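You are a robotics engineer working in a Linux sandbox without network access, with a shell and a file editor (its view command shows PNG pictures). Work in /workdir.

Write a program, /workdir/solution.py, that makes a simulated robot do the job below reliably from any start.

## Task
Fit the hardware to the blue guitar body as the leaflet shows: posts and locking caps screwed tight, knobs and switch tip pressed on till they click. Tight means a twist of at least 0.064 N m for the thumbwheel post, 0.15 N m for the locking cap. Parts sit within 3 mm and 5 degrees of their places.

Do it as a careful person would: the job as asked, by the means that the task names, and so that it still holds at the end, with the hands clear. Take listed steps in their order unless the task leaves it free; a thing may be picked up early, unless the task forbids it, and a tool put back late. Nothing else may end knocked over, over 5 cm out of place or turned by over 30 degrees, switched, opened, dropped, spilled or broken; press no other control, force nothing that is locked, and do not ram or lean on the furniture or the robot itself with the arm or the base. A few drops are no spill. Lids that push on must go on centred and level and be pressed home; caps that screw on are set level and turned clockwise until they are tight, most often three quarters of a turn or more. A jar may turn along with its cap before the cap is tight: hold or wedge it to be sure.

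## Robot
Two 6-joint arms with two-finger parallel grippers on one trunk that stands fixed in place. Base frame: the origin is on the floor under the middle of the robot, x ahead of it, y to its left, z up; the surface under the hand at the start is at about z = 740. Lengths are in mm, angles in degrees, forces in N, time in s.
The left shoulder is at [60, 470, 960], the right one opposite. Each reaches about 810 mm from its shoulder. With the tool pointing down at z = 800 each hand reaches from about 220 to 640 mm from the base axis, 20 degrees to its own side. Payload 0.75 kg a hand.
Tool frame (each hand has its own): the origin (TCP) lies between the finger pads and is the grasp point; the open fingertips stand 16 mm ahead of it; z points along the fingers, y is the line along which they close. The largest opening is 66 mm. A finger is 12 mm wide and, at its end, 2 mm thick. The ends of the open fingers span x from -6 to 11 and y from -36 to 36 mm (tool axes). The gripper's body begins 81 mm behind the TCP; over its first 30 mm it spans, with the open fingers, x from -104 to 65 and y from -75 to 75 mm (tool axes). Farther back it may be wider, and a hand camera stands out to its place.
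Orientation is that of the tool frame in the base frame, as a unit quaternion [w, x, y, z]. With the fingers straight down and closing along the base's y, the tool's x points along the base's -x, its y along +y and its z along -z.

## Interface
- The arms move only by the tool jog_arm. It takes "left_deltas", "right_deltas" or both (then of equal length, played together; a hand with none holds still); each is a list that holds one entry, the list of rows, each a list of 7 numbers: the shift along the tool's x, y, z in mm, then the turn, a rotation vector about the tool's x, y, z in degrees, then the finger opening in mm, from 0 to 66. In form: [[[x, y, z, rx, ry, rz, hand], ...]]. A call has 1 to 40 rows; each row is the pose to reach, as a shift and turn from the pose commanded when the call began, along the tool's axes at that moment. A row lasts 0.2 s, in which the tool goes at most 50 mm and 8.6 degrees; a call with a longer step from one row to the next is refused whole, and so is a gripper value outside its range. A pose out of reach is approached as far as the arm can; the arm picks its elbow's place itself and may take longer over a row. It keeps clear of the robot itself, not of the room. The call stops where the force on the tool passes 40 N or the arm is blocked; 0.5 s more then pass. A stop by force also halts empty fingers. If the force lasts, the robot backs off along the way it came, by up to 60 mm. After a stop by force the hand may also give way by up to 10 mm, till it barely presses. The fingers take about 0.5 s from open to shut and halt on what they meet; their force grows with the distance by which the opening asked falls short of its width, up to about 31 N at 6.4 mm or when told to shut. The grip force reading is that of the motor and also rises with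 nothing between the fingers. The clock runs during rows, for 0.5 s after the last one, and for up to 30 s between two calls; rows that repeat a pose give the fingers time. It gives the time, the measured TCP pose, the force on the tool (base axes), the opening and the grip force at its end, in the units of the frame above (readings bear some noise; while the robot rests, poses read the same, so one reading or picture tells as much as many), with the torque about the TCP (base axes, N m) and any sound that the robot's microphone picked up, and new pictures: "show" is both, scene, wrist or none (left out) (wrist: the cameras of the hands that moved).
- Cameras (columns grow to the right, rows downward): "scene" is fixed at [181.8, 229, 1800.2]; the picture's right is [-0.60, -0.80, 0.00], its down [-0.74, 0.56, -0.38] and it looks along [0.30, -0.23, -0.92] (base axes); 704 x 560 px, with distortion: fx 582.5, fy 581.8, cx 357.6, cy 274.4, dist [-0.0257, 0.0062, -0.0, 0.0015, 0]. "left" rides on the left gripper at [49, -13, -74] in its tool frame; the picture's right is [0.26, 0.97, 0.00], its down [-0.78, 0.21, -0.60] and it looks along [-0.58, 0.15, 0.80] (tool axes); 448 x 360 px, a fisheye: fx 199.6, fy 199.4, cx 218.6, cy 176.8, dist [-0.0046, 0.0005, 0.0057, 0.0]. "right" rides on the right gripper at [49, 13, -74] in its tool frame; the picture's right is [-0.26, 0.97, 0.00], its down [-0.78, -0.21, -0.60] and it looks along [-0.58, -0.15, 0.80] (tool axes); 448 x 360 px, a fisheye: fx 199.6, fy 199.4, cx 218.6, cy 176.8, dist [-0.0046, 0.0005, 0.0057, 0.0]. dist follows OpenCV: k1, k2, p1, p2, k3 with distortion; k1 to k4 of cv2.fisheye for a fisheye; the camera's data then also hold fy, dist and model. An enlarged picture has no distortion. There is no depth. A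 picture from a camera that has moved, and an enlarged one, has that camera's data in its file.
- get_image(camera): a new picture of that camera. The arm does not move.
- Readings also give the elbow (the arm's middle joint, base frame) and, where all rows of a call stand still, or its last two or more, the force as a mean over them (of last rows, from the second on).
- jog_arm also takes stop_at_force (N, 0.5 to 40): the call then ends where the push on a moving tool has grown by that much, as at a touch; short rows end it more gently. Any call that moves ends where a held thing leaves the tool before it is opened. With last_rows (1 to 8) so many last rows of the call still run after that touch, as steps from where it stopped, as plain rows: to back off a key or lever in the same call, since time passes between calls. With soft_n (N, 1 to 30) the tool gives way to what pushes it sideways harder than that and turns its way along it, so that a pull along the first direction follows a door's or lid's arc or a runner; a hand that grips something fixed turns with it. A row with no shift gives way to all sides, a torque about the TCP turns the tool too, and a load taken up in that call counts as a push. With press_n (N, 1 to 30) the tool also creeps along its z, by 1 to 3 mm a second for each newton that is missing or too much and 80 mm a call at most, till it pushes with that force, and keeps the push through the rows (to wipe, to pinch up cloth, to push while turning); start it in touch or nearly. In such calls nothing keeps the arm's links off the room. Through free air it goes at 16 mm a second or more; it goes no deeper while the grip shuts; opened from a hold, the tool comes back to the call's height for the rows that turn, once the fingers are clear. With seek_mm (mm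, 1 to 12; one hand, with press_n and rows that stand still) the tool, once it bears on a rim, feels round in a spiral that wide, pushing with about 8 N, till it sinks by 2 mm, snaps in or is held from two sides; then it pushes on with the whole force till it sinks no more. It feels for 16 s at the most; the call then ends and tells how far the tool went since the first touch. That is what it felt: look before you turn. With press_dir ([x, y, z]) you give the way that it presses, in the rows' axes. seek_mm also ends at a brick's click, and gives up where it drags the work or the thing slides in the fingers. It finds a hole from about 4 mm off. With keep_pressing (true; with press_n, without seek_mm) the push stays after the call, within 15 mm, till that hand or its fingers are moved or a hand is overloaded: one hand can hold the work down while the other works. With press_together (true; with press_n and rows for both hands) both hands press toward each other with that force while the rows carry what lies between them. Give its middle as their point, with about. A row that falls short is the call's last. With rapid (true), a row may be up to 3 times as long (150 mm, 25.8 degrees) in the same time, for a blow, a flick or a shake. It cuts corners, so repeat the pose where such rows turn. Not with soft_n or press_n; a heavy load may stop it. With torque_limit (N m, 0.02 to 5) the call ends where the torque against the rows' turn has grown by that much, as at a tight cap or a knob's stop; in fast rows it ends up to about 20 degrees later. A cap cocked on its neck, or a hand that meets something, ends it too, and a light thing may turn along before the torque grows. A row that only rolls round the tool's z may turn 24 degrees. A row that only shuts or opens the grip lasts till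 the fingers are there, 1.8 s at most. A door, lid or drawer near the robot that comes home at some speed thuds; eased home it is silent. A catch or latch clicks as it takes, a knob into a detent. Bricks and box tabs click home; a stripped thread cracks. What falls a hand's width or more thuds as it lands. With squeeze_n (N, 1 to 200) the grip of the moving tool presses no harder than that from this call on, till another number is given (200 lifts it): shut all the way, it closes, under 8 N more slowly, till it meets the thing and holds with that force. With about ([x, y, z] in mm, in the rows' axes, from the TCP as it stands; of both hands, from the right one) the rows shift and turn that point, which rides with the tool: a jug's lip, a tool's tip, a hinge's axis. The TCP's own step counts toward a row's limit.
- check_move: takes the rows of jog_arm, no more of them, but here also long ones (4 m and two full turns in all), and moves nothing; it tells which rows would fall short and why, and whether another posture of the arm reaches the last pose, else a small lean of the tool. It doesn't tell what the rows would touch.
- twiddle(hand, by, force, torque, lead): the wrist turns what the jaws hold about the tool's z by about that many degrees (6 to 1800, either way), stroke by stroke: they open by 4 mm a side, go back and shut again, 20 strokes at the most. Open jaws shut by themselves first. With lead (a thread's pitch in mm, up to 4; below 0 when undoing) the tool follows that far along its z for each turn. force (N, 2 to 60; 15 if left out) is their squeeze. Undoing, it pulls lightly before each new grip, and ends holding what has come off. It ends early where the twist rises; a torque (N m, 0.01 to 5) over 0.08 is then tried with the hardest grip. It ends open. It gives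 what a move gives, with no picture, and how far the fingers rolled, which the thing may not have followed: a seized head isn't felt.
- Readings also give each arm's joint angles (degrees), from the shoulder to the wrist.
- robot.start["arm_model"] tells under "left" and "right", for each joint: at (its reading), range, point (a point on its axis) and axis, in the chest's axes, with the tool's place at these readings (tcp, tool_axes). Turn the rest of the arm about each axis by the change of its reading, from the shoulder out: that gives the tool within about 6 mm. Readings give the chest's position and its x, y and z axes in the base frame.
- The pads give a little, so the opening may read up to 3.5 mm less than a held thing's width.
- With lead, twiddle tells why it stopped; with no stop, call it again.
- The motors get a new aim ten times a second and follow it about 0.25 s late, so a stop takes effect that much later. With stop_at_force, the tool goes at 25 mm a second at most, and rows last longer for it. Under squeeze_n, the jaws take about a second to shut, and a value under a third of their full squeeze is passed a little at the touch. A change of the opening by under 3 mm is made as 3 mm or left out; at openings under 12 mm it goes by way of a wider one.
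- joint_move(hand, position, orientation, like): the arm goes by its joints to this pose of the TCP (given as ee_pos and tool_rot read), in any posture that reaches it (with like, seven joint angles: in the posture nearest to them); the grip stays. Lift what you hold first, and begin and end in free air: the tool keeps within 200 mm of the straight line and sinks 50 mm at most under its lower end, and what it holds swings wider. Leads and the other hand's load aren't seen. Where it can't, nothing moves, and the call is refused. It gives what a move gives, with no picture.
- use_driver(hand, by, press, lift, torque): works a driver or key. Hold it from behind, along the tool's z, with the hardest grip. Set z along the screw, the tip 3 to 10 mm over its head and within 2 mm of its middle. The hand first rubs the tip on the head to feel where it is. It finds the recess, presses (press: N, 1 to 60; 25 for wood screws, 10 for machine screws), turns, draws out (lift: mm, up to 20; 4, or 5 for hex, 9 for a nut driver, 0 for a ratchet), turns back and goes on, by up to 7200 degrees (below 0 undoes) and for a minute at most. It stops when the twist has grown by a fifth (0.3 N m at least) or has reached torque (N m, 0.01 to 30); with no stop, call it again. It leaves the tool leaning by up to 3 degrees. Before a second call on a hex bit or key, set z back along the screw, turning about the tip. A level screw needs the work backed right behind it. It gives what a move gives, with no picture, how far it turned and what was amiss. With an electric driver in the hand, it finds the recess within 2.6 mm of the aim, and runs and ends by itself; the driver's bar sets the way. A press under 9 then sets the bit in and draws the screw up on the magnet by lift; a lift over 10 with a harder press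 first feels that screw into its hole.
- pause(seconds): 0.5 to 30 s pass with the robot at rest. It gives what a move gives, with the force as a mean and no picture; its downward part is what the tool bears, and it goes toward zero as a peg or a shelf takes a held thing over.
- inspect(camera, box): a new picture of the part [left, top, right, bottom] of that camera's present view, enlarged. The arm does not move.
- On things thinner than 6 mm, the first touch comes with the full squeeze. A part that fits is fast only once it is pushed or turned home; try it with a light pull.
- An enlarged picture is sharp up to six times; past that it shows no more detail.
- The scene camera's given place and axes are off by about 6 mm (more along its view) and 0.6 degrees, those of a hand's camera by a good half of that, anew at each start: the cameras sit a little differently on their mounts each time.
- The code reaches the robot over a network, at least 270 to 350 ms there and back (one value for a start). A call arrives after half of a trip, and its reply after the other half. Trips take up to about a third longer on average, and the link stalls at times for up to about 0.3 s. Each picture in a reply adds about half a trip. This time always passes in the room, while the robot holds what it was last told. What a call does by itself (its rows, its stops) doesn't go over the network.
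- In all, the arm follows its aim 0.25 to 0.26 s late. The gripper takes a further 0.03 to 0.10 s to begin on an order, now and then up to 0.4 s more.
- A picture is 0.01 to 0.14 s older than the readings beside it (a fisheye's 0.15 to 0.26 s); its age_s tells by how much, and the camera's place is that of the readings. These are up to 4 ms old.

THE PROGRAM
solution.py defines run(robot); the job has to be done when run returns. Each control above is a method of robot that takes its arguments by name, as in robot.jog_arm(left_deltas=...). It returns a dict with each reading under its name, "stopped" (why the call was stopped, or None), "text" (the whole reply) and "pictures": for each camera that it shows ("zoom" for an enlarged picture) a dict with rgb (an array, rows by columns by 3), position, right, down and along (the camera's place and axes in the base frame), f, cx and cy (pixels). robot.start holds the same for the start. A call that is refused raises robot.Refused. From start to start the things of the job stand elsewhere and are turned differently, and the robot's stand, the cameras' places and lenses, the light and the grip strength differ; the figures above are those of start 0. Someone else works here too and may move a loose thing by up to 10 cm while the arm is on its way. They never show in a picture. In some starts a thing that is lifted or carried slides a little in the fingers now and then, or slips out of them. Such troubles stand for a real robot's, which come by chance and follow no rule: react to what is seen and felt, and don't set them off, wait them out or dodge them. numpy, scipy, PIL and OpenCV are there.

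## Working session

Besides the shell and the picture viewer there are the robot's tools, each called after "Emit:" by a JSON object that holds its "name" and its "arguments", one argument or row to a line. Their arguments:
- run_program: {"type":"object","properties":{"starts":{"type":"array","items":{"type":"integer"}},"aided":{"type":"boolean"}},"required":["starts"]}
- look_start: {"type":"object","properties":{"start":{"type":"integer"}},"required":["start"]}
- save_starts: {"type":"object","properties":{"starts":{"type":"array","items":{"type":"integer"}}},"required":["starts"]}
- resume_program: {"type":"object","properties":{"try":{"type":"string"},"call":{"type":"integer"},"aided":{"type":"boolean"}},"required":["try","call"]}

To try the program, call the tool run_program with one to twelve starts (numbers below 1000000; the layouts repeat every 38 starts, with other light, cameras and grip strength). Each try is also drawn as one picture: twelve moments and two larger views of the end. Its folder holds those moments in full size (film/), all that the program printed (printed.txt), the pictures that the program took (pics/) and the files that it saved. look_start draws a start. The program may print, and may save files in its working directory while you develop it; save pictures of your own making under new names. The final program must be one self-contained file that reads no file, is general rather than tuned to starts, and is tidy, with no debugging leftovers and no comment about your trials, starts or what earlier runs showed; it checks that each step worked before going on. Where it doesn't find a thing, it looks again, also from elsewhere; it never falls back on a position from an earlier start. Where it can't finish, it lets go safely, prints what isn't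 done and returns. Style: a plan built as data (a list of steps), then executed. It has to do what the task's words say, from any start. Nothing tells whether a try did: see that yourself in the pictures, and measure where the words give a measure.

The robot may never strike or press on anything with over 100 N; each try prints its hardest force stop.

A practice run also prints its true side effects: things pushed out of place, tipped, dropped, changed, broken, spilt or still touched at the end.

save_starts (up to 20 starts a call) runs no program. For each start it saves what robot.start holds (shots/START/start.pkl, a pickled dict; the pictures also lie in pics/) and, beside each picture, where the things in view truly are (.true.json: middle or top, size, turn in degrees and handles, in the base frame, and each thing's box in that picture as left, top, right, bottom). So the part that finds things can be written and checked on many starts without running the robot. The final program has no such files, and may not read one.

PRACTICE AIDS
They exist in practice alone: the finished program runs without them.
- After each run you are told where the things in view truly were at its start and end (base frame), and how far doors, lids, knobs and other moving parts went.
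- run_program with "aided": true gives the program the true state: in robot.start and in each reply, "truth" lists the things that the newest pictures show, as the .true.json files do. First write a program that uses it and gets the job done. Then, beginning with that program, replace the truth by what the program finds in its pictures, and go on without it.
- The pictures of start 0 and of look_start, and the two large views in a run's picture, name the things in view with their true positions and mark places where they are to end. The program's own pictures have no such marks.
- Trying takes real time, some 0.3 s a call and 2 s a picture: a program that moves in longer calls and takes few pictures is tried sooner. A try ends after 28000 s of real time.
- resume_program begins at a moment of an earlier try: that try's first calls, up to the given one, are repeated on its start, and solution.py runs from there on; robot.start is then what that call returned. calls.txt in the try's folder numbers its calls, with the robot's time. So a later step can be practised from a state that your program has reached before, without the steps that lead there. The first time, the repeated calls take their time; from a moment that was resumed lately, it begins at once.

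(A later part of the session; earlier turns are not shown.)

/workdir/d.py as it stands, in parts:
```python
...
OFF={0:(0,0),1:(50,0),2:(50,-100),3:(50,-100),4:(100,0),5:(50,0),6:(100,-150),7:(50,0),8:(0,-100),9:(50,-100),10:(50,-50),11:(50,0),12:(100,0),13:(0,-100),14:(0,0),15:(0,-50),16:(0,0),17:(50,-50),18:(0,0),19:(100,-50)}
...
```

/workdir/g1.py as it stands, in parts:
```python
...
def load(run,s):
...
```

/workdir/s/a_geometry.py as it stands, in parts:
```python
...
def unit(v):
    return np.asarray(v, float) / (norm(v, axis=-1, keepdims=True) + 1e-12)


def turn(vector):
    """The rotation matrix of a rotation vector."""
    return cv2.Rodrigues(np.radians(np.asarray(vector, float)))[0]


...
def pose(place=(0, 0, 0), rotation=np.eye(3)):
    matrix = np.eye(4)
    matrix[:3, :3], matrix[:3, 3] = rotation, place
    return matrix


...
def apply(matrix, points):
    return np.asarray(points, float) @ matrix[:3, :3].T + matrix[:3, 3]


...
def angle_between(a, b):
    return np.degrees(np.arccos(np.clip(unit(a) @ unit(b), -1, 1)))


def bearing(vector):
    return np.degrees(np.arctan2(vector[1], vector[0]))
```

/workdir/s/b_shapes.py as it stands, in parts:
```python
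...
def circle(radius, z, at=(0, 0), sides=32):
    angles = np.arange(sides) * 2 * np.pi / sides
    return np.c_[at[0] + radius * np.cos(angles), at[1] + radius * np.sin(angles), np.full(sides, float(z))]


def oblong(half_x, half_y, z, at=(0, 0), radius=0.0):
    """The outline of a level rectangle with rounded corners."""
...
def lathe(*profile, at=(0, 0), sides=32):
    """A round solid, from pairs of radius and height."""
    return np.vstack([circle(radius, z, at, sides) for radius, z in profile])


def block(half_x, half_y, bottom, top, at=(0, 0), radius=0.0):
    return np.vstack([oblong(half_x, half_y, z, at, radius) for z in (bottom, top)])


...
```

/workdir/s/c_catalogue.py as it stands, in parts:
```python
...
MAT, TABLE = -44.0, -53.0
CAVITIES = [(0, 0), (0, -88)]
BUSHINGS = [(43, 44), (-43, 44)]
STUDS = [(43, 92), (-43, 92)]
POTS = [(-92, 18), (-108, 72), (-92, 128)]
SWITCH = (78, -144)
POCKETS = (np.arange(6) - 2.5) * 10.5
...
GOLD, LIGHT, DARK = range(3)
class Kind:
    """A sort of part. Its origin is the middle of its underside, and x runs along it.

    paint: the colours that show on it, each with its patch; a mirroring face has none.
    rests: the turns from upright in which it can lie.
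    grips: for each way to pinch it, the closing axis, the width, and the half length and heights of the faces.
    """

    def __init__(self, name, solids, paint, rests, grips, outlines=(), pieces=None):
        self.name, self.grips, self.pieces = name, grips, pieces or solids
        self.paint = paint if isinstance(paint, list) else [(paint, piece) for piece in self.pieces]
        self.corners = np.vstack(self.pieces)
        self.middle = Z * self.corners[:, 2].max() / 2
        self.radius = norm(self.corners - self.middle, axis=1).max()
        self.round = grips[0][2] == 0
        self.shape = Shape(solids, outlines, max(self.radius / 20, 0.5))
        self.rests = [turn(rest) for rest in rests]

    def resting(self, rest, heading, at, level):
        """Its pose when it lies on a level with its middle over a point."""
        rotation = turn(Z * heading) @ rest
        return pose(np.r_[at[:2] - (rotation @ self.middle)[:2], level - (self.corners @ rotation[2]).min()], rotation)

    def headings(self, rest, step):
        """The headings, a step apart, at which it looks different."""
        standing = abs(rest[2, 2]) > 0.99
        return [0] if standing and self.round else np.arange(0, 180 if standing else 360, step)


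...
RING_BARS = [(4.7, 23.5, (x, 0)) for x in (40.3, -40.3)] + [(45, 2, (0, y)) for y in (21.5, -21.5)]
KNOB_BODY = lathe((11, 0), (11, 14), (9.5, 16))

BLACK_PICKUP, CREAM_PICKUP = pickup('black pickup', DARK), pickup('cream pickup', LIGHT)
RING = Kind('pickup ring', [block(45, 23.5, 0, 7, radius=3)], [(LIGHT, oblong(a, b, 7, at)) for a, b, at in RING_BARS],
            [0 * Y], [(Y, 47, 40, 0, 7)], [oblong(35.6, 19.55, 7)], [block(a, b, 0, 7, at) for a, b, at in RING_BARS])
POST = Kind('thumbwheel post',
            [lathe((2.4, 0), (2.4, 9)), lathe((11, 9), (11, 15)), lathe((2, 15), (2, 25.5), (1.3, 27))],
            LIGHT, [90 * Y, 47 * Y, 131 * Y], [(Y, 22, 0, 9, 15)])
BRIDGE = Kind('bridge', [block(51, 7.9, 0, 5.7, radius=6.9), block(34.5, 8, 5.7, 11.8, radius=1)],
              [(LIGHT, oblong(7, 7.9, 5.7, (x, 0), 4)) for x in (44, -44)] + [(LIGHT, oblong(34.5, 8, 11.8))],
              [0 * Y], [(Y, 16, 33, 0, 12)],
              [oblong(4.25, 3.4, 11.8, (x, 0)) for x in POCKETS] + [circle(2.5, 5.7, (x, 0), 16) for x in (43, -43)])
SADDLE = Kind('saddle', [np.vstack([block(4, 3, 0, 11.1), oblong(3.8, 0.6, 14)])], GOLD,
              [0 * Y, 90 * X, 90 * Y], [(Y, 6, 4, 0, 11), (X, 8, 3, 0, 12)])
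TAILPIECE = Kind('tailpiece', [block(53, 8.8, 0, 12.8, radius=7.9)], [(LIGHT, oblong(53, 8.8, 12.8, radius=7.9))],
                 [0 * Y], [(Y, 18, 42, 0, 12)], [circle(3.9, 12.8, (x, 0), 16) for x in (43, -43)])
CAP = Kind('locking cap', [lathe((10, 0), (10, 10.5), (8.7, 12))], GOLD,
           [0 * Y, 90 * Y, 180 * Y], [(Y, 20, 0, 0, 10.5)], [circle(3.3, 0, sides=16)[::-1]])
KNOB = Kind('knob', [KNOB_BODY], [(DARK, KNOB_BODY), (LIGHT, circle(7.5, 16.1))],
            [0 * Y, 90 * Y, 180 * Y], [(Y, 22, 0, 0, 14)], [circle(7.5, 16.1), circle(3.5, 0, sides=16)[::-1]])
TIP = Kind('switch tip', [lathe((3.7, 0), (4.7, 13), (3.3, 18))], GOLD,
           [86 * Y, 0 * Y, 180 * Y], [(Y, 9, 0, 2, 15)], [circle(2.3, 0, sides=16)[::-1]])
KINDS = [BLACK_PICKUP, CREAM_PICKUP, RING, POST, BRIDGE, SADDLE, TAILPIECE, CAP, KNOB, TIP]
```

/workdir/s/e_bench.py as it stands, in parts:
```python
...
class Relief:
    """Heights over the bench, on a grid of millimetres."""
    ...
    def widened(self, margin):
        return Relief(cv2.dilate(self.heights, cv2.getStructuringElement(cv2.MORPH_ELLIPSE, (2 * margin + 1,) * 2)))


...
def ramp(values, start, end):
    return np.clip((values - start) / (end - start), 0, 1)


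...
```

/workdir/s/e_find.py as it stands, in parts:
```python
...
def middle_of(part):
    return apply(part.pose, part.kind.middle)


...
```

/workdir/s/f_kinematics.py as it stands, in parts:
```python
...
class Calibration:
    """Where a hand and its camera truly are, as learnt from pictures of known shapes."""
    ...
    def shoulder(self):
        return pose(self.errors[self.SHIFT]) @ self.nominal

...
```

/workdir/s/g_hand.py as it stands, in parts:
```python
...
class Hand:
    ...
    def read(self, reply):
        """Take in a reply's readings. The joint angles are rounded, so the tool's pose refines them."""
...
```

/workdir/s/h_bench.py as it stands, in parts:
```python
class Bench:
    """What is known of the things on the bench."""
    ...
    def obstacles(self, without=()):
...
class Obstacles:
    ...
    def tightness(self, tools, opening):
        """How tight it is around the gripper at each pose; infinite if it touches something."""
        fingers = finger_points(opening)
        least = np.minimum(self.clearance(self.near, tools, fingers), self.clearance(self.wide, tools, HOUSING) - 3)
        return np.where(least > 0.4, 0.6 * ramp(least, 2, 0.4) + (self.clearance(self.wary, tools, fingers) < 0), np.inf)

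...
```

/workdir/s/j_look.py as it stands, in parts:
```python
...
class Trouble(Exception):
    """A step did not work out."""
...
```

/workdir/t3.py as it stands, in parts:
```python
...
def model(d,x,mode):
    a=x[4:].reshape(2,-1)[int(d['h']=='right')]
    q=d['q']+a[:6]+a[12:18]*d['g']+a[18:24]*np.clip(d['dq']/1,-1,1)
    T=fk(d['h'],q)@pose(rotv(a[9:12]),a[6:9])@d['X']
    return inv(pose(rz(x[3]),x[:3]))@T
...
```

View /workdir/pics/a.png

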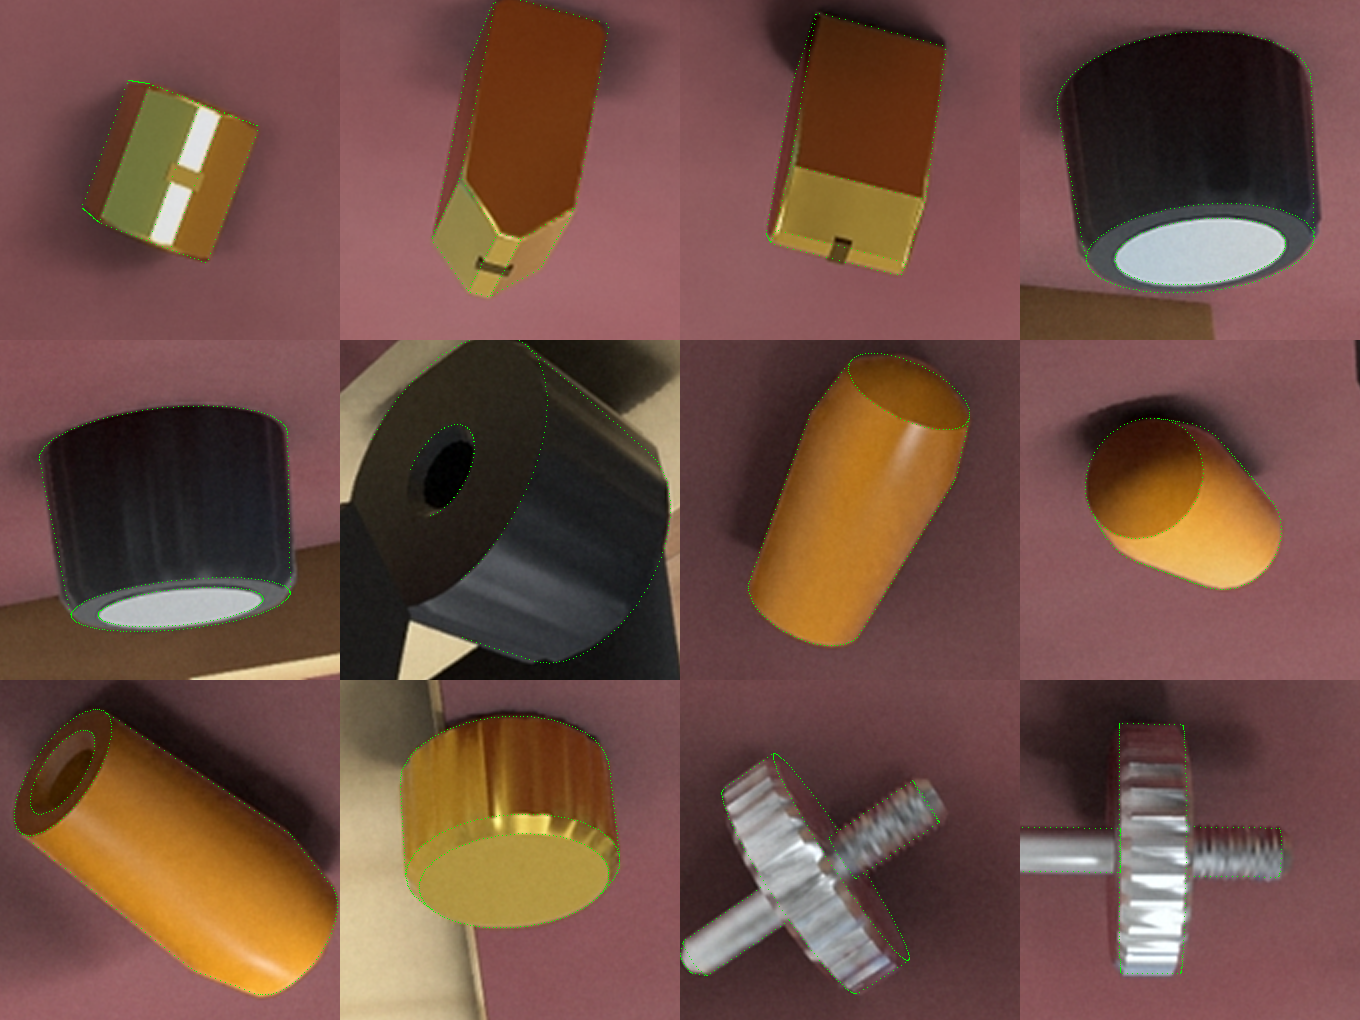

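```bash
cd /workdir; python3 - <<'E'
import re
p='s/c_catalogue.py'; t=open(p).read()
t=t.replace("KNOB_BODY = lathe((11, 0), (11, 14), (9.5, 16))","KNOB_BODY = lathe((12.4, 0), (11.9, 15.5), (10.5, 17))")
t=t.replace("[lathe((2.4, 0), (2.4, 9)), lathe((11, 9), (11, 15)), lathe((2, 15), (2, 25.5), (1.3, 27))],\n            LIGHT, [90 * Y, 47 * Y, 131 * Y], [(Y, 22, 0, 9, 15)])",
 "[lathe((1.7, 0), (2.3, 0.8), (2.3, 9.8)), lathe((11, 9.8), (11, 15.4)), lathe((2, 15.4), (2, 26.2), (1.1, 27.2))],\n            LIGHT, [90 * Y, 47 * Y, 131 * Y], [(Y, 22, 0, 9.8, 15.4)])")
t=t.replace("[np.vstack([block(4, 3, 0, 11.1), oblong(3.8, 0.6, 14)])], GOLD,\n              [0 * Y, 90 * X, 90 * Y], [(Y, 6, 4, 0, 11), (X, 8, 3, 0, 12)])",
 "[np.vstack([block(3.95, 3.2, 0, 11.3), oblong(3.85, 0.65, 13.9)])], GOLD,\n              [0 * Y, 90 * X, 90 * Y], [(Y, 6.4, 4, 3, 11.3), (X, 8, 3, 3, 12)])")
t=t.replace("[lathe((10, 0), (10, 10.5), (8.7, 12))]","[lathe((10.1, 0), (10.1, 10.6), (9, 11.9))]")
t=t.replace("(LIGHT, circle(7.5, 16.1))],\n            [0 * Y, 90 * Y, 180 * Y], [(Y, 22, 0, 0, 14)], [circle(7.5, 16.1), circle(3.5, 0, sides=16)[::-1]])",
 "(LIGHT, circle(8.1, 17.05))],\n            [0 * Y, 88 * Y, 180 * Y], [(Y, 24.4, 0, 0, 15)], [circle(8.1, 17.05), circle(4.2, 0, sides=16)[::-1]])")
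t=t.replace("[lathe((3.7, 0), (4.7, 13), (3.3, 18))], GOLD,\n           [86 * Y, 0 * Y, 180 * Y], [(Y, 9, 0, 2, 15)], [circle(2.3, 0, sides=16)[::-1]])",
 "[lathe((4.1, 0), (5.05, 13.3), (4.1, 17.9))], GOLD,\n           [86 * Y, 0 * Y, 180 * Y], [(Y, 10, 0, 5, 15)], [circle(2.75, 0, sides=16)[::-1]])")
open(p,'w').write(t)
E
cat > s/i_plan.py <<'E'


# ------------------------------------------------------------------ planning

Grasps = namedtuple('Grasps', 'tools widths costs')          # tool poses in the part's frame
Transfer = namedtuple('Transfer', 'hand grasp width source target final')
GAP = 3.0            # between a part and each open finger
SET_DOWN_COST = 4.0


@functools.cache
def grasps_of(kind):
    """Every way to pinch a part, with a cost that grows as the pads cover less of it."""
    tools, widths, covers = [], [], []
    for axis, width, half, low, high in kind.grips:
        along = np.cross(axis, Z)
        face = np.array([a * along + z * Z for a in np.arange(-half, half + 0.1) if abs(a) < 12
                         for z in np.arange(low + 0.25, high, 0.5)])
        first = len(covers)
        for lean, side in itertools.product(np.arange(0, 360, 7.5), (1, -1)):
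            ahead = turn(axis * lean) @ -Z
            rotation = np.c_[np.cross(side * axis, ahead), side * axis, ahead]
            for depth, shift in itertools.product((-3, -1.5, 0, 1.5, 3, 5), (-2, 0, 2)):
                tips = Z * (low + high) / 2 + depth * ahead + shift * rotation[:, 0]
                across, behind = abs((tips - face) @ rotation[:, 0]), (tips - face) @ ahead
                cover = (ramp(behind, 0.3, 2.5) * ramp(behind, 14, 6) * ramp(across, 6.5, 3)).sum()
                tools.append(pose(tips - rotation @ PINCH, rotation))
                widths.append(width)
                covers.append(cover * (1 - 0.03 * abs(shift)))
        covers[first:] = np.array(covers[first:]) / max(covers[first:])
    good = np.array(covers) > 0.3
    return Grasps(np.array(tools)[good], np.array(widths)[good], 2 * (1 - np.array(covers)[good]))


def alike(kind, place):
    """The poses in which a part lies just as it does in this one."""
    if kind.round and abs(place[2, 2]) > np.cos(np.radians(15)):
        return [place @ pose(rotation=turn(Z * angle)) for angle in range(0, 360, 15)]
    if kind.round:
        side = unit(np.cross(Z, place[:3, 2]))
        place = pose(place[:3, 3], np.c_[np.cross(side, place[:3, 2]), side, place[:3, 2]])
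    return [place, place @ pose(rotation=turn(Z * 180))]


def nearest_alike(kind, place, other):
    """Of the poses in which a part looks the same, the one nearest to another."""
    relative = place[:3, :3].T @ other[:3, :3]
    angle = np.degrees(np.arctan2(relative[1, 0] - relative[0, 1], relative[0, 0] + relative[1, 1]))
    return place @ pose(rotation=turn(Z * (angle if kind.round else 180 * round(angle / 180))))


class Station:
    """A place where a part lies or could be put, and what each hand's grasps cost there."""

    def __init__(self, kind, place, hands, grasps, toll=0.0, watched=False):
        self.places, self.grasps, self.checked = np.array(alike(kind, place)), grasps, False
        tools = self.places[:, None] @ grasps.tools
        lean = np.degrees(np.arccos(np.clip(-tools[..., 2, 2], -1, 1)))
        self.usable = (lean < 60) & (abs(tools[..., 2, 1]) < 0.45)
        self.tools = tools[self.usable]
        self.costs = np.full((len(hands), *lean.shape), np.inf)
        for costs, hand in zip(self.costs, hands):
            joints, strain = hand.model.strain(self.tools)
            twist = np.nan_to_num(abs(joints[:, [3, 5]])).sum(axis=1)
            sights = unit((self.tools @ hand.model.mount)[:, :3, 3] - place[:3, 3])
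            slant = np.degrees(np.arccos(sights[:, 2]))
            costs[self.usable] = (toll + strain + (lean[self.usable] / 60) ** 2 + twist / 600
                                  + (0.3 + 1.2 * watched) * ramp(slant, 45, 80))

    def check(self, obstacles):
        """Add what the surroundings cost. This is slow, so it is done only for promising stations."""
        widths = np.broadcast_to(self.grasps.widths, self.usable.shape)[self.usable]
        reached, added = np.isfinite(self.costs[:, self.usable]).any(axis=0), np.zeros(len(widths))
        for width in set(widths):
            chosen = np.flatnonzero(reached & (widths == width))
            for batch in np.array_split(chosen, len(chosen) // 1000 + 1):
                added[batch] = obstacles.tightness(self.tools[batch], width + 2 * GAP)
        self.costs[:, self.usable] += added
        self.checked = True
        return self

    def best_place(self, hand_number=0, grasp_number=0):
        return self.places[self.costs[hand_number, :, grasp_number].argmin()]


def free_spots(kind, obstacles, hands):
    """Roomy spots on the mat or the body: the handiest for each hand, and some that all can reach."""
    points = (np.mgrid[:Relief.SIZE[0]:8, :Relief.SIZE[1]:8].transpose(1, 2, 0) + Relief.CORNER).reshape(-1, 2)
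    ranges = np.array([norm(points - hand.model.shoulder[:2, 3], axis=1) for hand in hands])
    for level, toll, reaches in ((MAT, 0, [*abs(ranges - 420), ranges.max(axis=0)]), (0, 1.5, [ranges.max(axis=0)])):
        flat = (abs(obstacles.relief.heights - level) < 0.01).astype(np.uint8)
        spare = cv2.distanceTransform(flat, cv2.DIST_L2, 3)[::8, ::8].ravel() - kind.radius
        for reach in reaches:
            cost = np.where(spare > 8, reach / 60 + 4 * ramp(spare, 45, 8), np.inf)
            for _ in range(2):
                best = cost.argmin()
                if np.isfinite(cost[best]):
                    yield points[best], level, toll + 2 * ramp(spare[best], 30, 8)
                    cost[norm(points - points[best], axis=1) < 70] = np.inf


def resting_stations(kind, obstacles, hands, grasps, rests):
    return [Station(kind, kind.resting(rest, heading, at, level), hands, grasps, toll / 2)
            for at, level, toll in free_spots(kind, obstacles, hands)
            for rest in rests for heading in kind.headings(rest, 30)]


def cheapest_route(stations):
    """The stations on the cheapest way from the first to the second, and the first leg's hand and grasp."""
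    costs = np.array([(station.costs.min(axis=1) + station.grasps.costs / 2).ravel() for station in stations])
    remaining, following = np.full(len(stations), np.inf), np.ones(len(stations), int)
    remaining[1] = 0
    for _ in range(5):
        onward = costs + remaining[:, None]
        onward[0] = np.inf
        totals = costs + onward.min(axis=0)
        choices = totals.argmin(axis=1)
        remaining, following = totals.min(axis=1) + SET_DOWN_COST, onward.argmin(axis=0)[choices]
        remaining[1] = 0
    if not np.isfinite(remaining[0]):
        return [], None
    route = [following[0]]
    while route[-1] != 1 and len(route) < 6:
        route.append(following[route[-1]])
    return [stations[index] for index in route], divmod(choices[0], len(stations[0].grasps.costs))


def plan(part, goal, hands, obstacles):
    """The first of the cheapest run of transfers that takes a part to its goal, by way of set-downs if need be."""
    kind, grasps = part.kind, grasps_of(part.kind)
    source = Station(kind, part.pose, hands, grasps).check(obstacles)
    target = Station(kind, goal, hands, grasps, watched=True).check(obstacles)
    stations = [source, target]
    direct = source.costs.min(axis=1) + target.costs.min(axis=1) + grasps.costs
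    if direct.min() > source.costs.min() + target.costs.min() + SET_DOWN_COST:
        stations += resting_stations(kind, obstacles, hands, grasps, kind.steady_rests)
    route, leg = cheapest_route(stations)
    while unchecked := [station for station in route if not station.checked]:
        for station in unchecked:
            station.check(obstacles)
        route, leg = cheapest_route(stations)
    if not route:
        raise Trouble(f'no grasp takes the {kind.name} to its place')
    return Transfer(hands[leg[0]], grasps.tools[leg[1]], grasps.widths[leg[1]],
                    source.best_place(*leg), route[0].best_place(*leg), route[0] is target)
E
python3 - <<'E'
p='/workdir/s/c_catalogue.py'; t=open(p).read()
t=t.replace("        self.rests = [turn(rest) for rest in rests]\n","        self.steady_rests = [turn(rest) for rest in rests]\n        self.rests = self.steady_rests + [turn(rest) for rest in odd_rests]\n")
t=t.replace("def __init__(self, name, solids, paint, rests, grips, outlines=(), pieces=None):","def __init__(self, name, solids, paint, rests, grips, outlines=(), pieces=None, odd_rests=()):")
t=t.replace("    rests: the turns from upright in which it can lie.","    rests: the turns from upright in which it may be set down; odd_rests: others in which it may be found.")
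t=t.replace("LIGHT, [90 * Y, 47 * Y, 131 * Y], [(Y, 22, 0, 9.8, 15.4)])","LIGHT, [90 * Y, 47 * Y], [(Y, 22, 0, 9.8, 15.4)], odd_rests=[131 * Y])")
t=t.replace("[0 * Y, 90 * X, 90 * Y], [(Y, 6.4, 4, 3, 11.3), (X, 8, 3, 3, 12)])","[0 * Y, 90 * X, 90 * Y], [(Y, 6.4, 4, 3, 11.3), (X, 8, 3, 3, 12)])")
t=t.replace("[0 * Y, 90 * Y, 180 * Y], [(Y, 20, 0, 0, 10.5)], [circle(3.3, 0, sides=16)[::-1]])","[0 * Y, 90 * Y], [(Y, 20, 0, 0, 10.5)], [circle(3.3, 0, sides=16)[::-1]], odd_rests=[180 * Y])")
t=t.replace("[0 * Y, 88 * Y, 180 * Y], [(Y, 24.4, 0, 0, 15)], [circle(8.1, 17.05), circle(4.2, 0, sides=16)[::-1]])","[0 * Y, 88 * Y], [(Y, 24.4, 0, 0, 15)], [circle(8.1, 17.05), circle(4.2, 0, sides=16)[::-1]],\n            odd_rests=[180 * Y])")
t=t.replace("[86 * Y, 0 * Y, 180 * Y], [(Y, 10, 0, 5, 15)], [circle(2.75, 0, sides=16)[::-1]])","[86 * Y, 0 * Y], [(Y, 10, 0, 5, 15)], [circle(2.75, 0, sides=16)[::-1]], odd_rests=[180 * Y])")
open(p,'w').write(t)
E
cat > g19.py <<'E'
from d import *
class H:
    def __init__(s,side,O): s.side=side; s.model=Calibration(side,pose(np.array([60,-470*SIDES[side],960])-O))
NAME={'black humbucker pickup':BLACK_PICKUP,'cream humbucker pickup':CREAM_PICKUP,'guitar bridge':BRIDGE,'brass saddle':SADDLE,'pickup ring':RING,'tailpiece':TAILPIECE,'thumbwheel post':POST,'locking cap':CAP}
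GO=[(BLACK_PICKUP,(0,0,-17)),(CREAM_PICKUP,(0,-88,-17))]+[(RING,(*a,0)) for a in CAVITIES]+[(POST,(*a,-9)) for a in BUSHINGS]+[(BRIDGE,(0,44,6))]+[(SADDLE,(x,44,14)) for x in POCKETS[::-1]]+[(TAILPIECE,(0,92,2))]+[(CAP,(*a,15)) for a in STUDS]+[(KNOB,(*a,3)) for a in POTS]+[(TIP,(*SWITCH,5))]
rng=np.random.default_rng(0)
for s in map(int,sys.argv[1:]):
    O=np.array([441.5+OFF[s][0],-6+OFF[s][1],792.7]); hands=[H(h,O) for h in SIDES]; b=Bench(); b.leaflet=pose((245,0,0)); b.leaflet_width=1; b.platform=190-O[0]
    for x in json.load(open(f'shots/{s}/pics/000_scene.true.json'))['things']:
        k=NAME[x['name']]; c=np.array(x['centre'])-O; rest=min(k.rests,key=lambda r:abs(angle_between(r[:,2],Z)-x['tilt']))
        T=k.resting(rest,x['yaw']+90,c,0); T[2,3]+=GROUND.at(apply(T,k.corners)).max(); b.loose.append(Found(k,T,1,True))
    for k,r in ((KNOB,0),(KNOB,1),(KNOB,2),(TIP,0)):
        while True:
            c=rng.uniform((-150,-420),(150,-240))
            if all(norm(middle_of(p)[:2]-c)>p.kind.radius+20 for p in b.loose) and GROUND.widened(15).at(c)==MAT: break
        b.loose.append(Found(k,k.resting(k.rests[r],rng.uniform(0,360),c,MAT),1,True))
    print('start',s,OFF[s]); t0=time.time()
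    for k,g in GO:
        ps=[p for p in b.loose if p.kind is k]
        if not ps: print('  none',k.name); continue
        p=ps[0]; txt='  %-15s %s t%3.0f'%(k.name,np.round(middle_of(p)),angle_between(p.pose[:3,2],Z)); t=time.time()
        for n in range(6):
            try: tr=plan(p,pose(g),hands,b.obstacles([p]))
            except Trouble as e: txt+=' FAIL'; break
            A,B=tr.source@tr.grasp,tr.target@tr.grasp
            def d(T): return '%d/%d'%(angle_between(T[:3,2],-Z),angle_between((T@tr.hand.model.mount)[:3,3]-apply(T,PINCH),Z))
            txt+=' | %s %s>%s h%.1f'%(tr.hand.side[0],d(A),d(B),apply(tr.grasp,PINCH)[2])
            b.loose=[q for q in b.loose if q is not p]; p=p._replace(pose=tr.target)
            if tr.final: b.fitted.append(p); break
            txt+=' @%s t%.0f'%(np.round(middle_of(p)),angle_between(p.pose[:3,2],Z)); b.loose.append(p)
        print(txt,'%.1fs'%(time.time()-t))
    print(time.time()-t0)
E
python3 g19.py 0 4 6
```

```text
start 0 (0, 0)
  black pickup    [198. 258. -31.] t  0 | l 22/49>22/49 h20.6 0.2s
  cream pickup    [196. 377. -40.] t  0 | l 30/57>30/57 h15.7 @[-44. -76.  13.] t0 | r 0/27>0/27 h18.5 0.5s
  pickup ring     [-18. 397. -40.] t  0 | l 15/14>15/14 h3.5 0.1s
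  pickup ring     [-40. 261. -40.] t  0 FAIL 0.1s
  thumbwheel post [ 198. -321.  -42.] t 90 | r 15/42>15/42 h13.4 @[ -76. -220.  -33.] t90 | r 52/79>37/12 h12.6 0.8s
  thumbwheel post [-124. -297.  -33.] t 90 | r 7/35>35/11 h12.2 @[ -76. -228.  -33.] t47 | r 24/7>22/49 h12.0 0.5s
  bridge          [  84. -260.  -38.] t  0 | r 30/7>30/7 h4.7 0.1s
  saddle          [-160.  313.  -37.] t  0 | l 15/14>15/14 h6.6 0.2s
  saddle          [-84. 352. -37.] t  0 | l 7/20>7/20 h6.9 0.1s
  saddle          [ 46. 359. -37.] t  0 | l 15/14>15/14 h7.2 0.1s
  saddle          [ 70. 248. -37.] t  0 | l 7/35>7/35 h6.9 0.1s
  saddle          [124. 352. -37.] t  0 | l 0/28>0/28 h5.6 0.1s
  saddle          [ 48. 282. -37.] t  0 | l 0/28>0/28 h5.6 0.1s
  tailpiece       [  96. -319.  -38.] t  0 FAIL 0.3s
  locking cap     [ 168. -369.  -38.] t  0 | r 45/19>45/19 h5.6 0.2s
  locking cap     [  72. -428.  -38.] t  0 | r 30/7>30/7 h5.0 0.2s
  knob            [  41. -371.  -36.] t  0 | r 7/35>7/35 h2.5 0.3s
  knob            [-149. -266.  -31.] t 88 | r 35/11>52/79 h4.5 0.1s
  knob            [ -60. -344.  -36.] t180 | r 60/87>32/8 h10.0 @[ -76. -228.  -31.] t88 | r 43/70>45/19 h4.0 1.2s
  switch tip      [ -33. -396.  -39.] t 86 | r 26/53>60/33 h9.2 0.2s
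5.619262456893921
start 4 (100, 0)
  black pickup    [ 76. 387. -31.] t  0 | l 37/12>37/12 h22.4 0.0s
  cream pickup    [144. 274. -31.] t  0 FAIL 0.0s
  pickup ring     [198. 356. -40.] t  0 | l 45/19>45/19 h4.9 0.0s
  pickup ring     [  4. 265. -40.] t  0 FAIL 0.1s
  thumbwheel post [  82. -364.  -33.] t 90 | r 7/35>7/35 h12.2 @[-132.  -44.  -33.] t90 | l 52/79>37/12 h12.6 0.5s
  thumbwheel post [-102. -278.  -33.] t 90 | r 15/42>28/7 h11.8 @[ -68. -380.  -33.] t47 | r 9/37>37/12 h12.6 0.4s
  bridge          [ 132. -270.  -38.] t  0 FAIL 0.1s
  saddle          [-98. 275. -37.] t  0 | l 37/12>37/12 h4.8 0.1s
  saddle          [-146.  260.  -37.] t  0 | l 30/8>30/8 h4.9 0.1s
  saddle          [-42. 370. -37.] t  0 | l 30/8>30/8 h5.9 0.1s
  saddle          [-152.  309.  -37.] t  0 | l 30/8>30/8 h4.9 0.1s
  saddle          [132. 359. -37.] t  0 | l 30/8>30/8 h5.9 0.0s
  saddle          [-82. 395. -37.] t  0 | l 22/8>22/8 h3.6 0.1s
  tailpiece       [ 148. -373.  -38.] t  0 FAIL 0.0s
  locking cap     [ 180. -218.  -47.] t  0 FAIL 0.1s
  locking cap     [ 180. -218.  -47.] t  0 FAIL 0.1s
  knob            [   8. -364.  -36.] t  0 | r 15/42>15/42 h4.6 0.2s
  knob            [ -43. -317.  -31.] t 88 | r 28/55>60/33 h8.5 0.1s
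  knob            [ -82. -308.  -36.] t180 | r 45/19>47/74 h11.0 @[ -84. -300.  -31.] t88 | r 43/70>45/19 h4.0 0.7s
  switch tip      [-132. -359.  -39.] t 86 | r 26/53>60/33 h9.2 0.1s
3.0410079956054688
start 6 (100, -150)
  black pickup    [ 74. 406. -31.] t  0 | l 52/26>52/26 h17.5 @[ -4. 140.  13.] t0 | r 37/12>37/12 h22.4 0.3s
  cream pickup    [ 78. 266. -31.] t  0 | l 45/19>45/19 h20.0 @[ -4. 140.  13.] t0 | r 30/7>30/7 h21.6 0.2s
  pickup ring     [-32. 403. -40.] t  0 FAIL 0.1s
  pickup ring     [-32. 403. -40.] t  0 FAIL 0.1s
  thumbwheel post [-118. -314.  -33.] t 90 | r 52/79>37/12 h12.6 0.1s
  thumbwheel post [-124. -362.  -33.] t 90 | r 7/35>35/11 h12.2 @[ -92. -340.  -33.] t47 | r 39/14>7/35 h11.4 0.5s
  bridge          [  52. -335.  -38.] t  0 | r 15/42>15/42 h3.1 0.1s
  saddle          [162. 333. -37.] t  0 | l 45/19>45/19 h7.5 @[-132.  196.  -37.] t0 | r 22/49>22/49 h7.9 1.1s
  saddle          [ 34. 348. -37.] t  0 | l 7/35>7/35 h2.5 @[-132.  196.  -37.] t0 | r 22/8>22/8 h7.2 0.8s
  saddle          [-124.  335.  -33.] t  0 | l 7/35>7/35 h2.5 @[-132.  196.  -37.] t0 | r 15/42>15/42 h7.2 0.7s
  saddle          [-92. 312. -37.] t  0 | l 7/35>7/35 h2.5 @[-132.  196.  -37.] t0 | r 15/42>15/42 h6.6 0.8s
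  saddle          [162. 385. -37.] t  0 | l 30/8>30/8 h4.6 @[-132.  196.  -37.] t0 | r 15/42>15/42 h7.2 0.8s
  saddle          [-32. 323. -37.] t  0 | l 7/35>7/35 h2.5 @[-132.  196.  -37.] t0 | r 15/42>15/42 h6.6 0.7s
  tailpiece       [ 156. -351.  -38.] t  0 | r 30/7>30/7 h4.7 0.0s
  locking cap     [ 164. -275.  -38.] t  0 | r 37/12>37/12 h4.1 0.1s
  locking cap     [ -40. -417.  -38.] t  0 | r 15/42>15/42 h2.9 0.2s
  knob            [ -81. -411.  -36.] t  0 | r 0/27>0/27 h2.5 0.2s
  knob            [  69. -253.  -31.] t 88 | r 9/37>9/37 h8.2 @[ -76. -212.  -31.] t88 | r 35/62>52/26 h4.5 0.7s
  knob            [ 144. -248.  -36.] t180 | r 45/72>47/21 h11.0 @[ -76. -212.  -31.] t88 | r 35/62>52/26 h4.5 0.6s
  switch tip      [ -80. -276.  -39.] t 86 | r 26/53>60/33 h6.8 0.1s
8.090106964111328
```

```bash
cd /workdir; sed -i "s/except Trouble as e: txt+=' FAIL'; break/except Trouble as e:\n                ob=b.obstacles([p]); G=grasps_of(k); S=[Station(k,T,hands,G) for T in (p.pose,pose(g))]; txt+=' FAIL %s %s'%([round(x.costs.min(),1) for x in S],[round(x.check(ob).costs.min(),1) for x in S]); break/" g19.py; python3 g19.py 0 4 6 | grep FAIL
```

```text
  pickup ring     [-40. 261. -40.] t  0 FAIL [np.float64(0.1), np.float64(0.1)] [np.float64(0.1), np.float64(0.1)] 0.2s
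  tailpiece       [  96. -319.  -38.] t  0 FAIL [np.float64(0.0), np.float64(0.1)] [np.float64(0.0), np.float64(0.1)] 0.3s
  cream pickup    [144. 274. -31.] t  0 FAIL [np.float64(inf), np.float64(0.3)] [np.float64(inf), np.float64(0.3)] 0.1s
  pickup ring     [  4. 265. -40.] t  0 FAIL [np.float64(0.0), np.float64(0.3)] [np.float64(0.0), np.float64(0.5)] 0.2s
  bridge          [ 132. -270.  -38.] t  0 FAIL [np.float64(0.8), np.float64(0.8)] [np.float64(0.8), np.float64(0.8)] 0.2s
  tailpiece       [ 148. -373.  -38.] t  0 FAIL [np.float64(inf), np.float64(0.3)] [np.float64(inf), np.float64(0.3)] 0.1s
  locking cap     [ 180. -218.  -47.] t  0 FAIL [np.float64(1.6), np.float64(0.4)] [np.float64(inf), np.float64(0.4)] 0.2s
  locking cap     [ 180. -218.  -47.] t  0 FAIL [np.float64(1.6), np.float64(0.0)] [np.float64(inf), np.float64(0.0)] 0.3s
  pickup ring     [-32. 403. -40.] t  0 FAIL [np.float64(0.1), np.float64(0.1)] [np.float64(0.1), np.float64(0.1)] 0.2s
  pickup ring     [-32. 403. -40.] t  0 FAIL [np.float64(0.1), np.float64(0.0)] [np.float64(0.1), np.float64(0.0)] 0.2s
```

```bash
cd /workdir; cat > g20.py <<'E'
from d import *
rows=[]
for s in range(20):
    for x in json.load(open(f'shots/{s}/pics/000_scene.true.json'))['things']:
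        c=np.array(x['centre']); d=[norm(c[:2]-(60,y)) for y in (470,-470)]; k=int(np.argmin(d))
        dirn=bearing(c[:2]-(60,(470,-470)[k]))
        rows.append((min(d),s,x['name'],c,c[:2]-(441.5+OFF[s][0],-6+OFF[s][1]),x['tilt'],abs((x['yaw']+90-dirn+90)%180-90)))
rows.sort(key=lambda r:-r[0])
for r in rows[:32]: print('%.0f start %d %s %s %s tilt %d long axis off radial %.0f'%r)
print(len(rows), [round(r[0]) for r in rows[-8:]])
E
python3 g20.py; python3 - <<'E'
import sys; sys.argv=['x']; exec(open('/workdir/g19.py').read())
s=0
O=np.array([441.5,-6,792.7]); hands=[H(h,O) for h in SIDES]; b=Bench(); b.leaflet=pose((245,0,0)); b.leaflet_width=1; b.platform=190-O[0]
b.fitted=[Found(BLACK_PICKUP,pose((0,0,-17)),1,1),Found(CREAM_PICKUP,pose((0,-88,-17)),1,1)]
ob=b.obstacles(); G=grasps_of(RING); print(len(G.costs))
for T in (RING.resting(np.eye(3),240,np.array([-40,261]),MAT),pose((0,-88,0))):
    S=Station(RING,T,hands,G).check(ob); print(np.isfinite(S.costs).any(axis=1).sum(axis=1))
print(list(free_spots(RING,ob,hands)))
E
```

```text
708 start 3 cream humbucker pickup [689. 146. 759.] [197.5 252. ] tilt 8 long axis off radial 47
707 start 6 brass saddle [703. 177. 756.] [161.5 333. ] tilt 0 long axis off radial 65
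706 start 4 locking cap [ 722. -224.  750.] [ 180.5 -218. ] tilt 29 long axis off radial 88
699 start 12 guitar bridge [ 739. -306.  751.] [ 197.5 -300. ] tilt 9 long axis off radial 74
694 start 12 cream humbucker pickup [716. 245. 762.] [174.5 251. ] tilt 13 long axis off radial 2
691 start 4 pickup ring [740. 350. 749.] [198.5 356. ] tilt 7 long axis off radial 3
688 start 6 brass saddle [704. 229. 756.] [162.5 385. ] tilt 0 long axis off radial 11
681 start 10 cream humbucker pickup [690. 212. 759.] [198.5 268. ] tilt 8 long axis off radial 67
680 start 19 thumbwheel post [ 730. -354.  751.] [ 188.5 -298. ] tilt 90 long axis off radial 0
676 start 12 brass saddle [723. 338. 747.] [181.5 344. ] tilt 0 long axis off radial 4
667 start 19 thumbwheel post [ 707. -308.  760.] [ 165.5 -252. ] tilt 90 long axis off radial 69
666 start 6 cream humbucker pickup [620. 110. 762.] [ 78.5 266. ] tilt 0 long axis off radial 30
665 start 11 thumbwheel post [ 689. -253.  751.] [ 197.5 -247. ] tilt 90 long axis off radial 15
665 start 5 locking cap [ 676. -219.  746.] [ 184.5 -213. ] tilt 0 long axis off radial 9
663 start 19 cream humbucker pickup [686. 251. 762.] [144.5 307. ] tilt 0 long axis off radial 16
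663 start 3 locking cap [ 723. -465.  746.] [ 231.5 -359. ] tilt 0 long axis off radial 30
661 start 5 cream humbucker pickup [689. 267. 758.] [197.5 273. ] tilt 9 long axis off radial 33
660 start 9 locking cap [ 720. -477.  746.] [ 228.5 -371. ] tilt 0 long axis off radial 32
659 start 9 black humbucker pickup [682. 252. 759.] [190.5 358. ] tilt 9 long axis off radial 12
658 start 4 cream humbucker pickup [686. 268. 762.] [144.5 274. ] tilt 0 long axis off radial 56
656 start 2 brass saddle [654. 192. 756.] [162.5 298. ] tilt 0 long axis off radial 74
653 start 19 tailpiece [ 710. -406.  755.] [ 168.5 -350. ] tilt 0 long axis off radial 8
650 start 1 pickup ring [673. 255. 751.] [181.5 261. ] tilt 9 long axis off radial 11
649 start 11 locking cap [ 702. -378.  746.] [ 210.5 -372. ] tilt 0 long axis off radial 2
648 start 8 thumbwheel post [ 689. -313.  751.] [ 247.5 -207. ] tilt 90 long axis off radial 68
647 start 6 locking cap [ 706. -431.  755.] [ 164.5 -275. ] tilt 0 long axis off radial 73
646 start 7 guitar bridge [ 676. -276.  753.] [ 184.5 -270. ] tilt 10 long axis off radial 60
643 start 4 guitar bridge [ 673. -276.  755.] [ 131.5 -270. ] tilt 0 long axis off radial 28
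641 start 7 brass saddle [688. 341. 747.] [196.5 347. ] tilt 0 long axis off radial 82
639 start 19 black humbucker pickup [683. 326. 762.] [141.5 382. ] tilt 0 long axis off radial 26
638 start 6 tailpiece [ 697. -507.  755.] [ 155.5 -351. ] tilt 0 long axis off radial 48
637 start 4 tailpiece [ 690. -379.  755.] [ 148.5 -373. ] tilt 0 long axis off radial 76
320 [272, 265, 265, 257, 245, 242, 231, 219]
1392
[96  0]
[  0 106]
[(array([  4, 308]), -44.0, np.float64(0.0)), (array([ 76, 332]), -44.0, np.float64(0.0)), (array([  76, -340]), -44.0, np.float64(0.0)), (array([ -92, -340]), -44.0, np.float64(0.5866615321957851)), (array([-12, 300]), -44.0, np.float64(0.0)), (array([ 68, 292]), -44.0, np.float64(0.0))]
```

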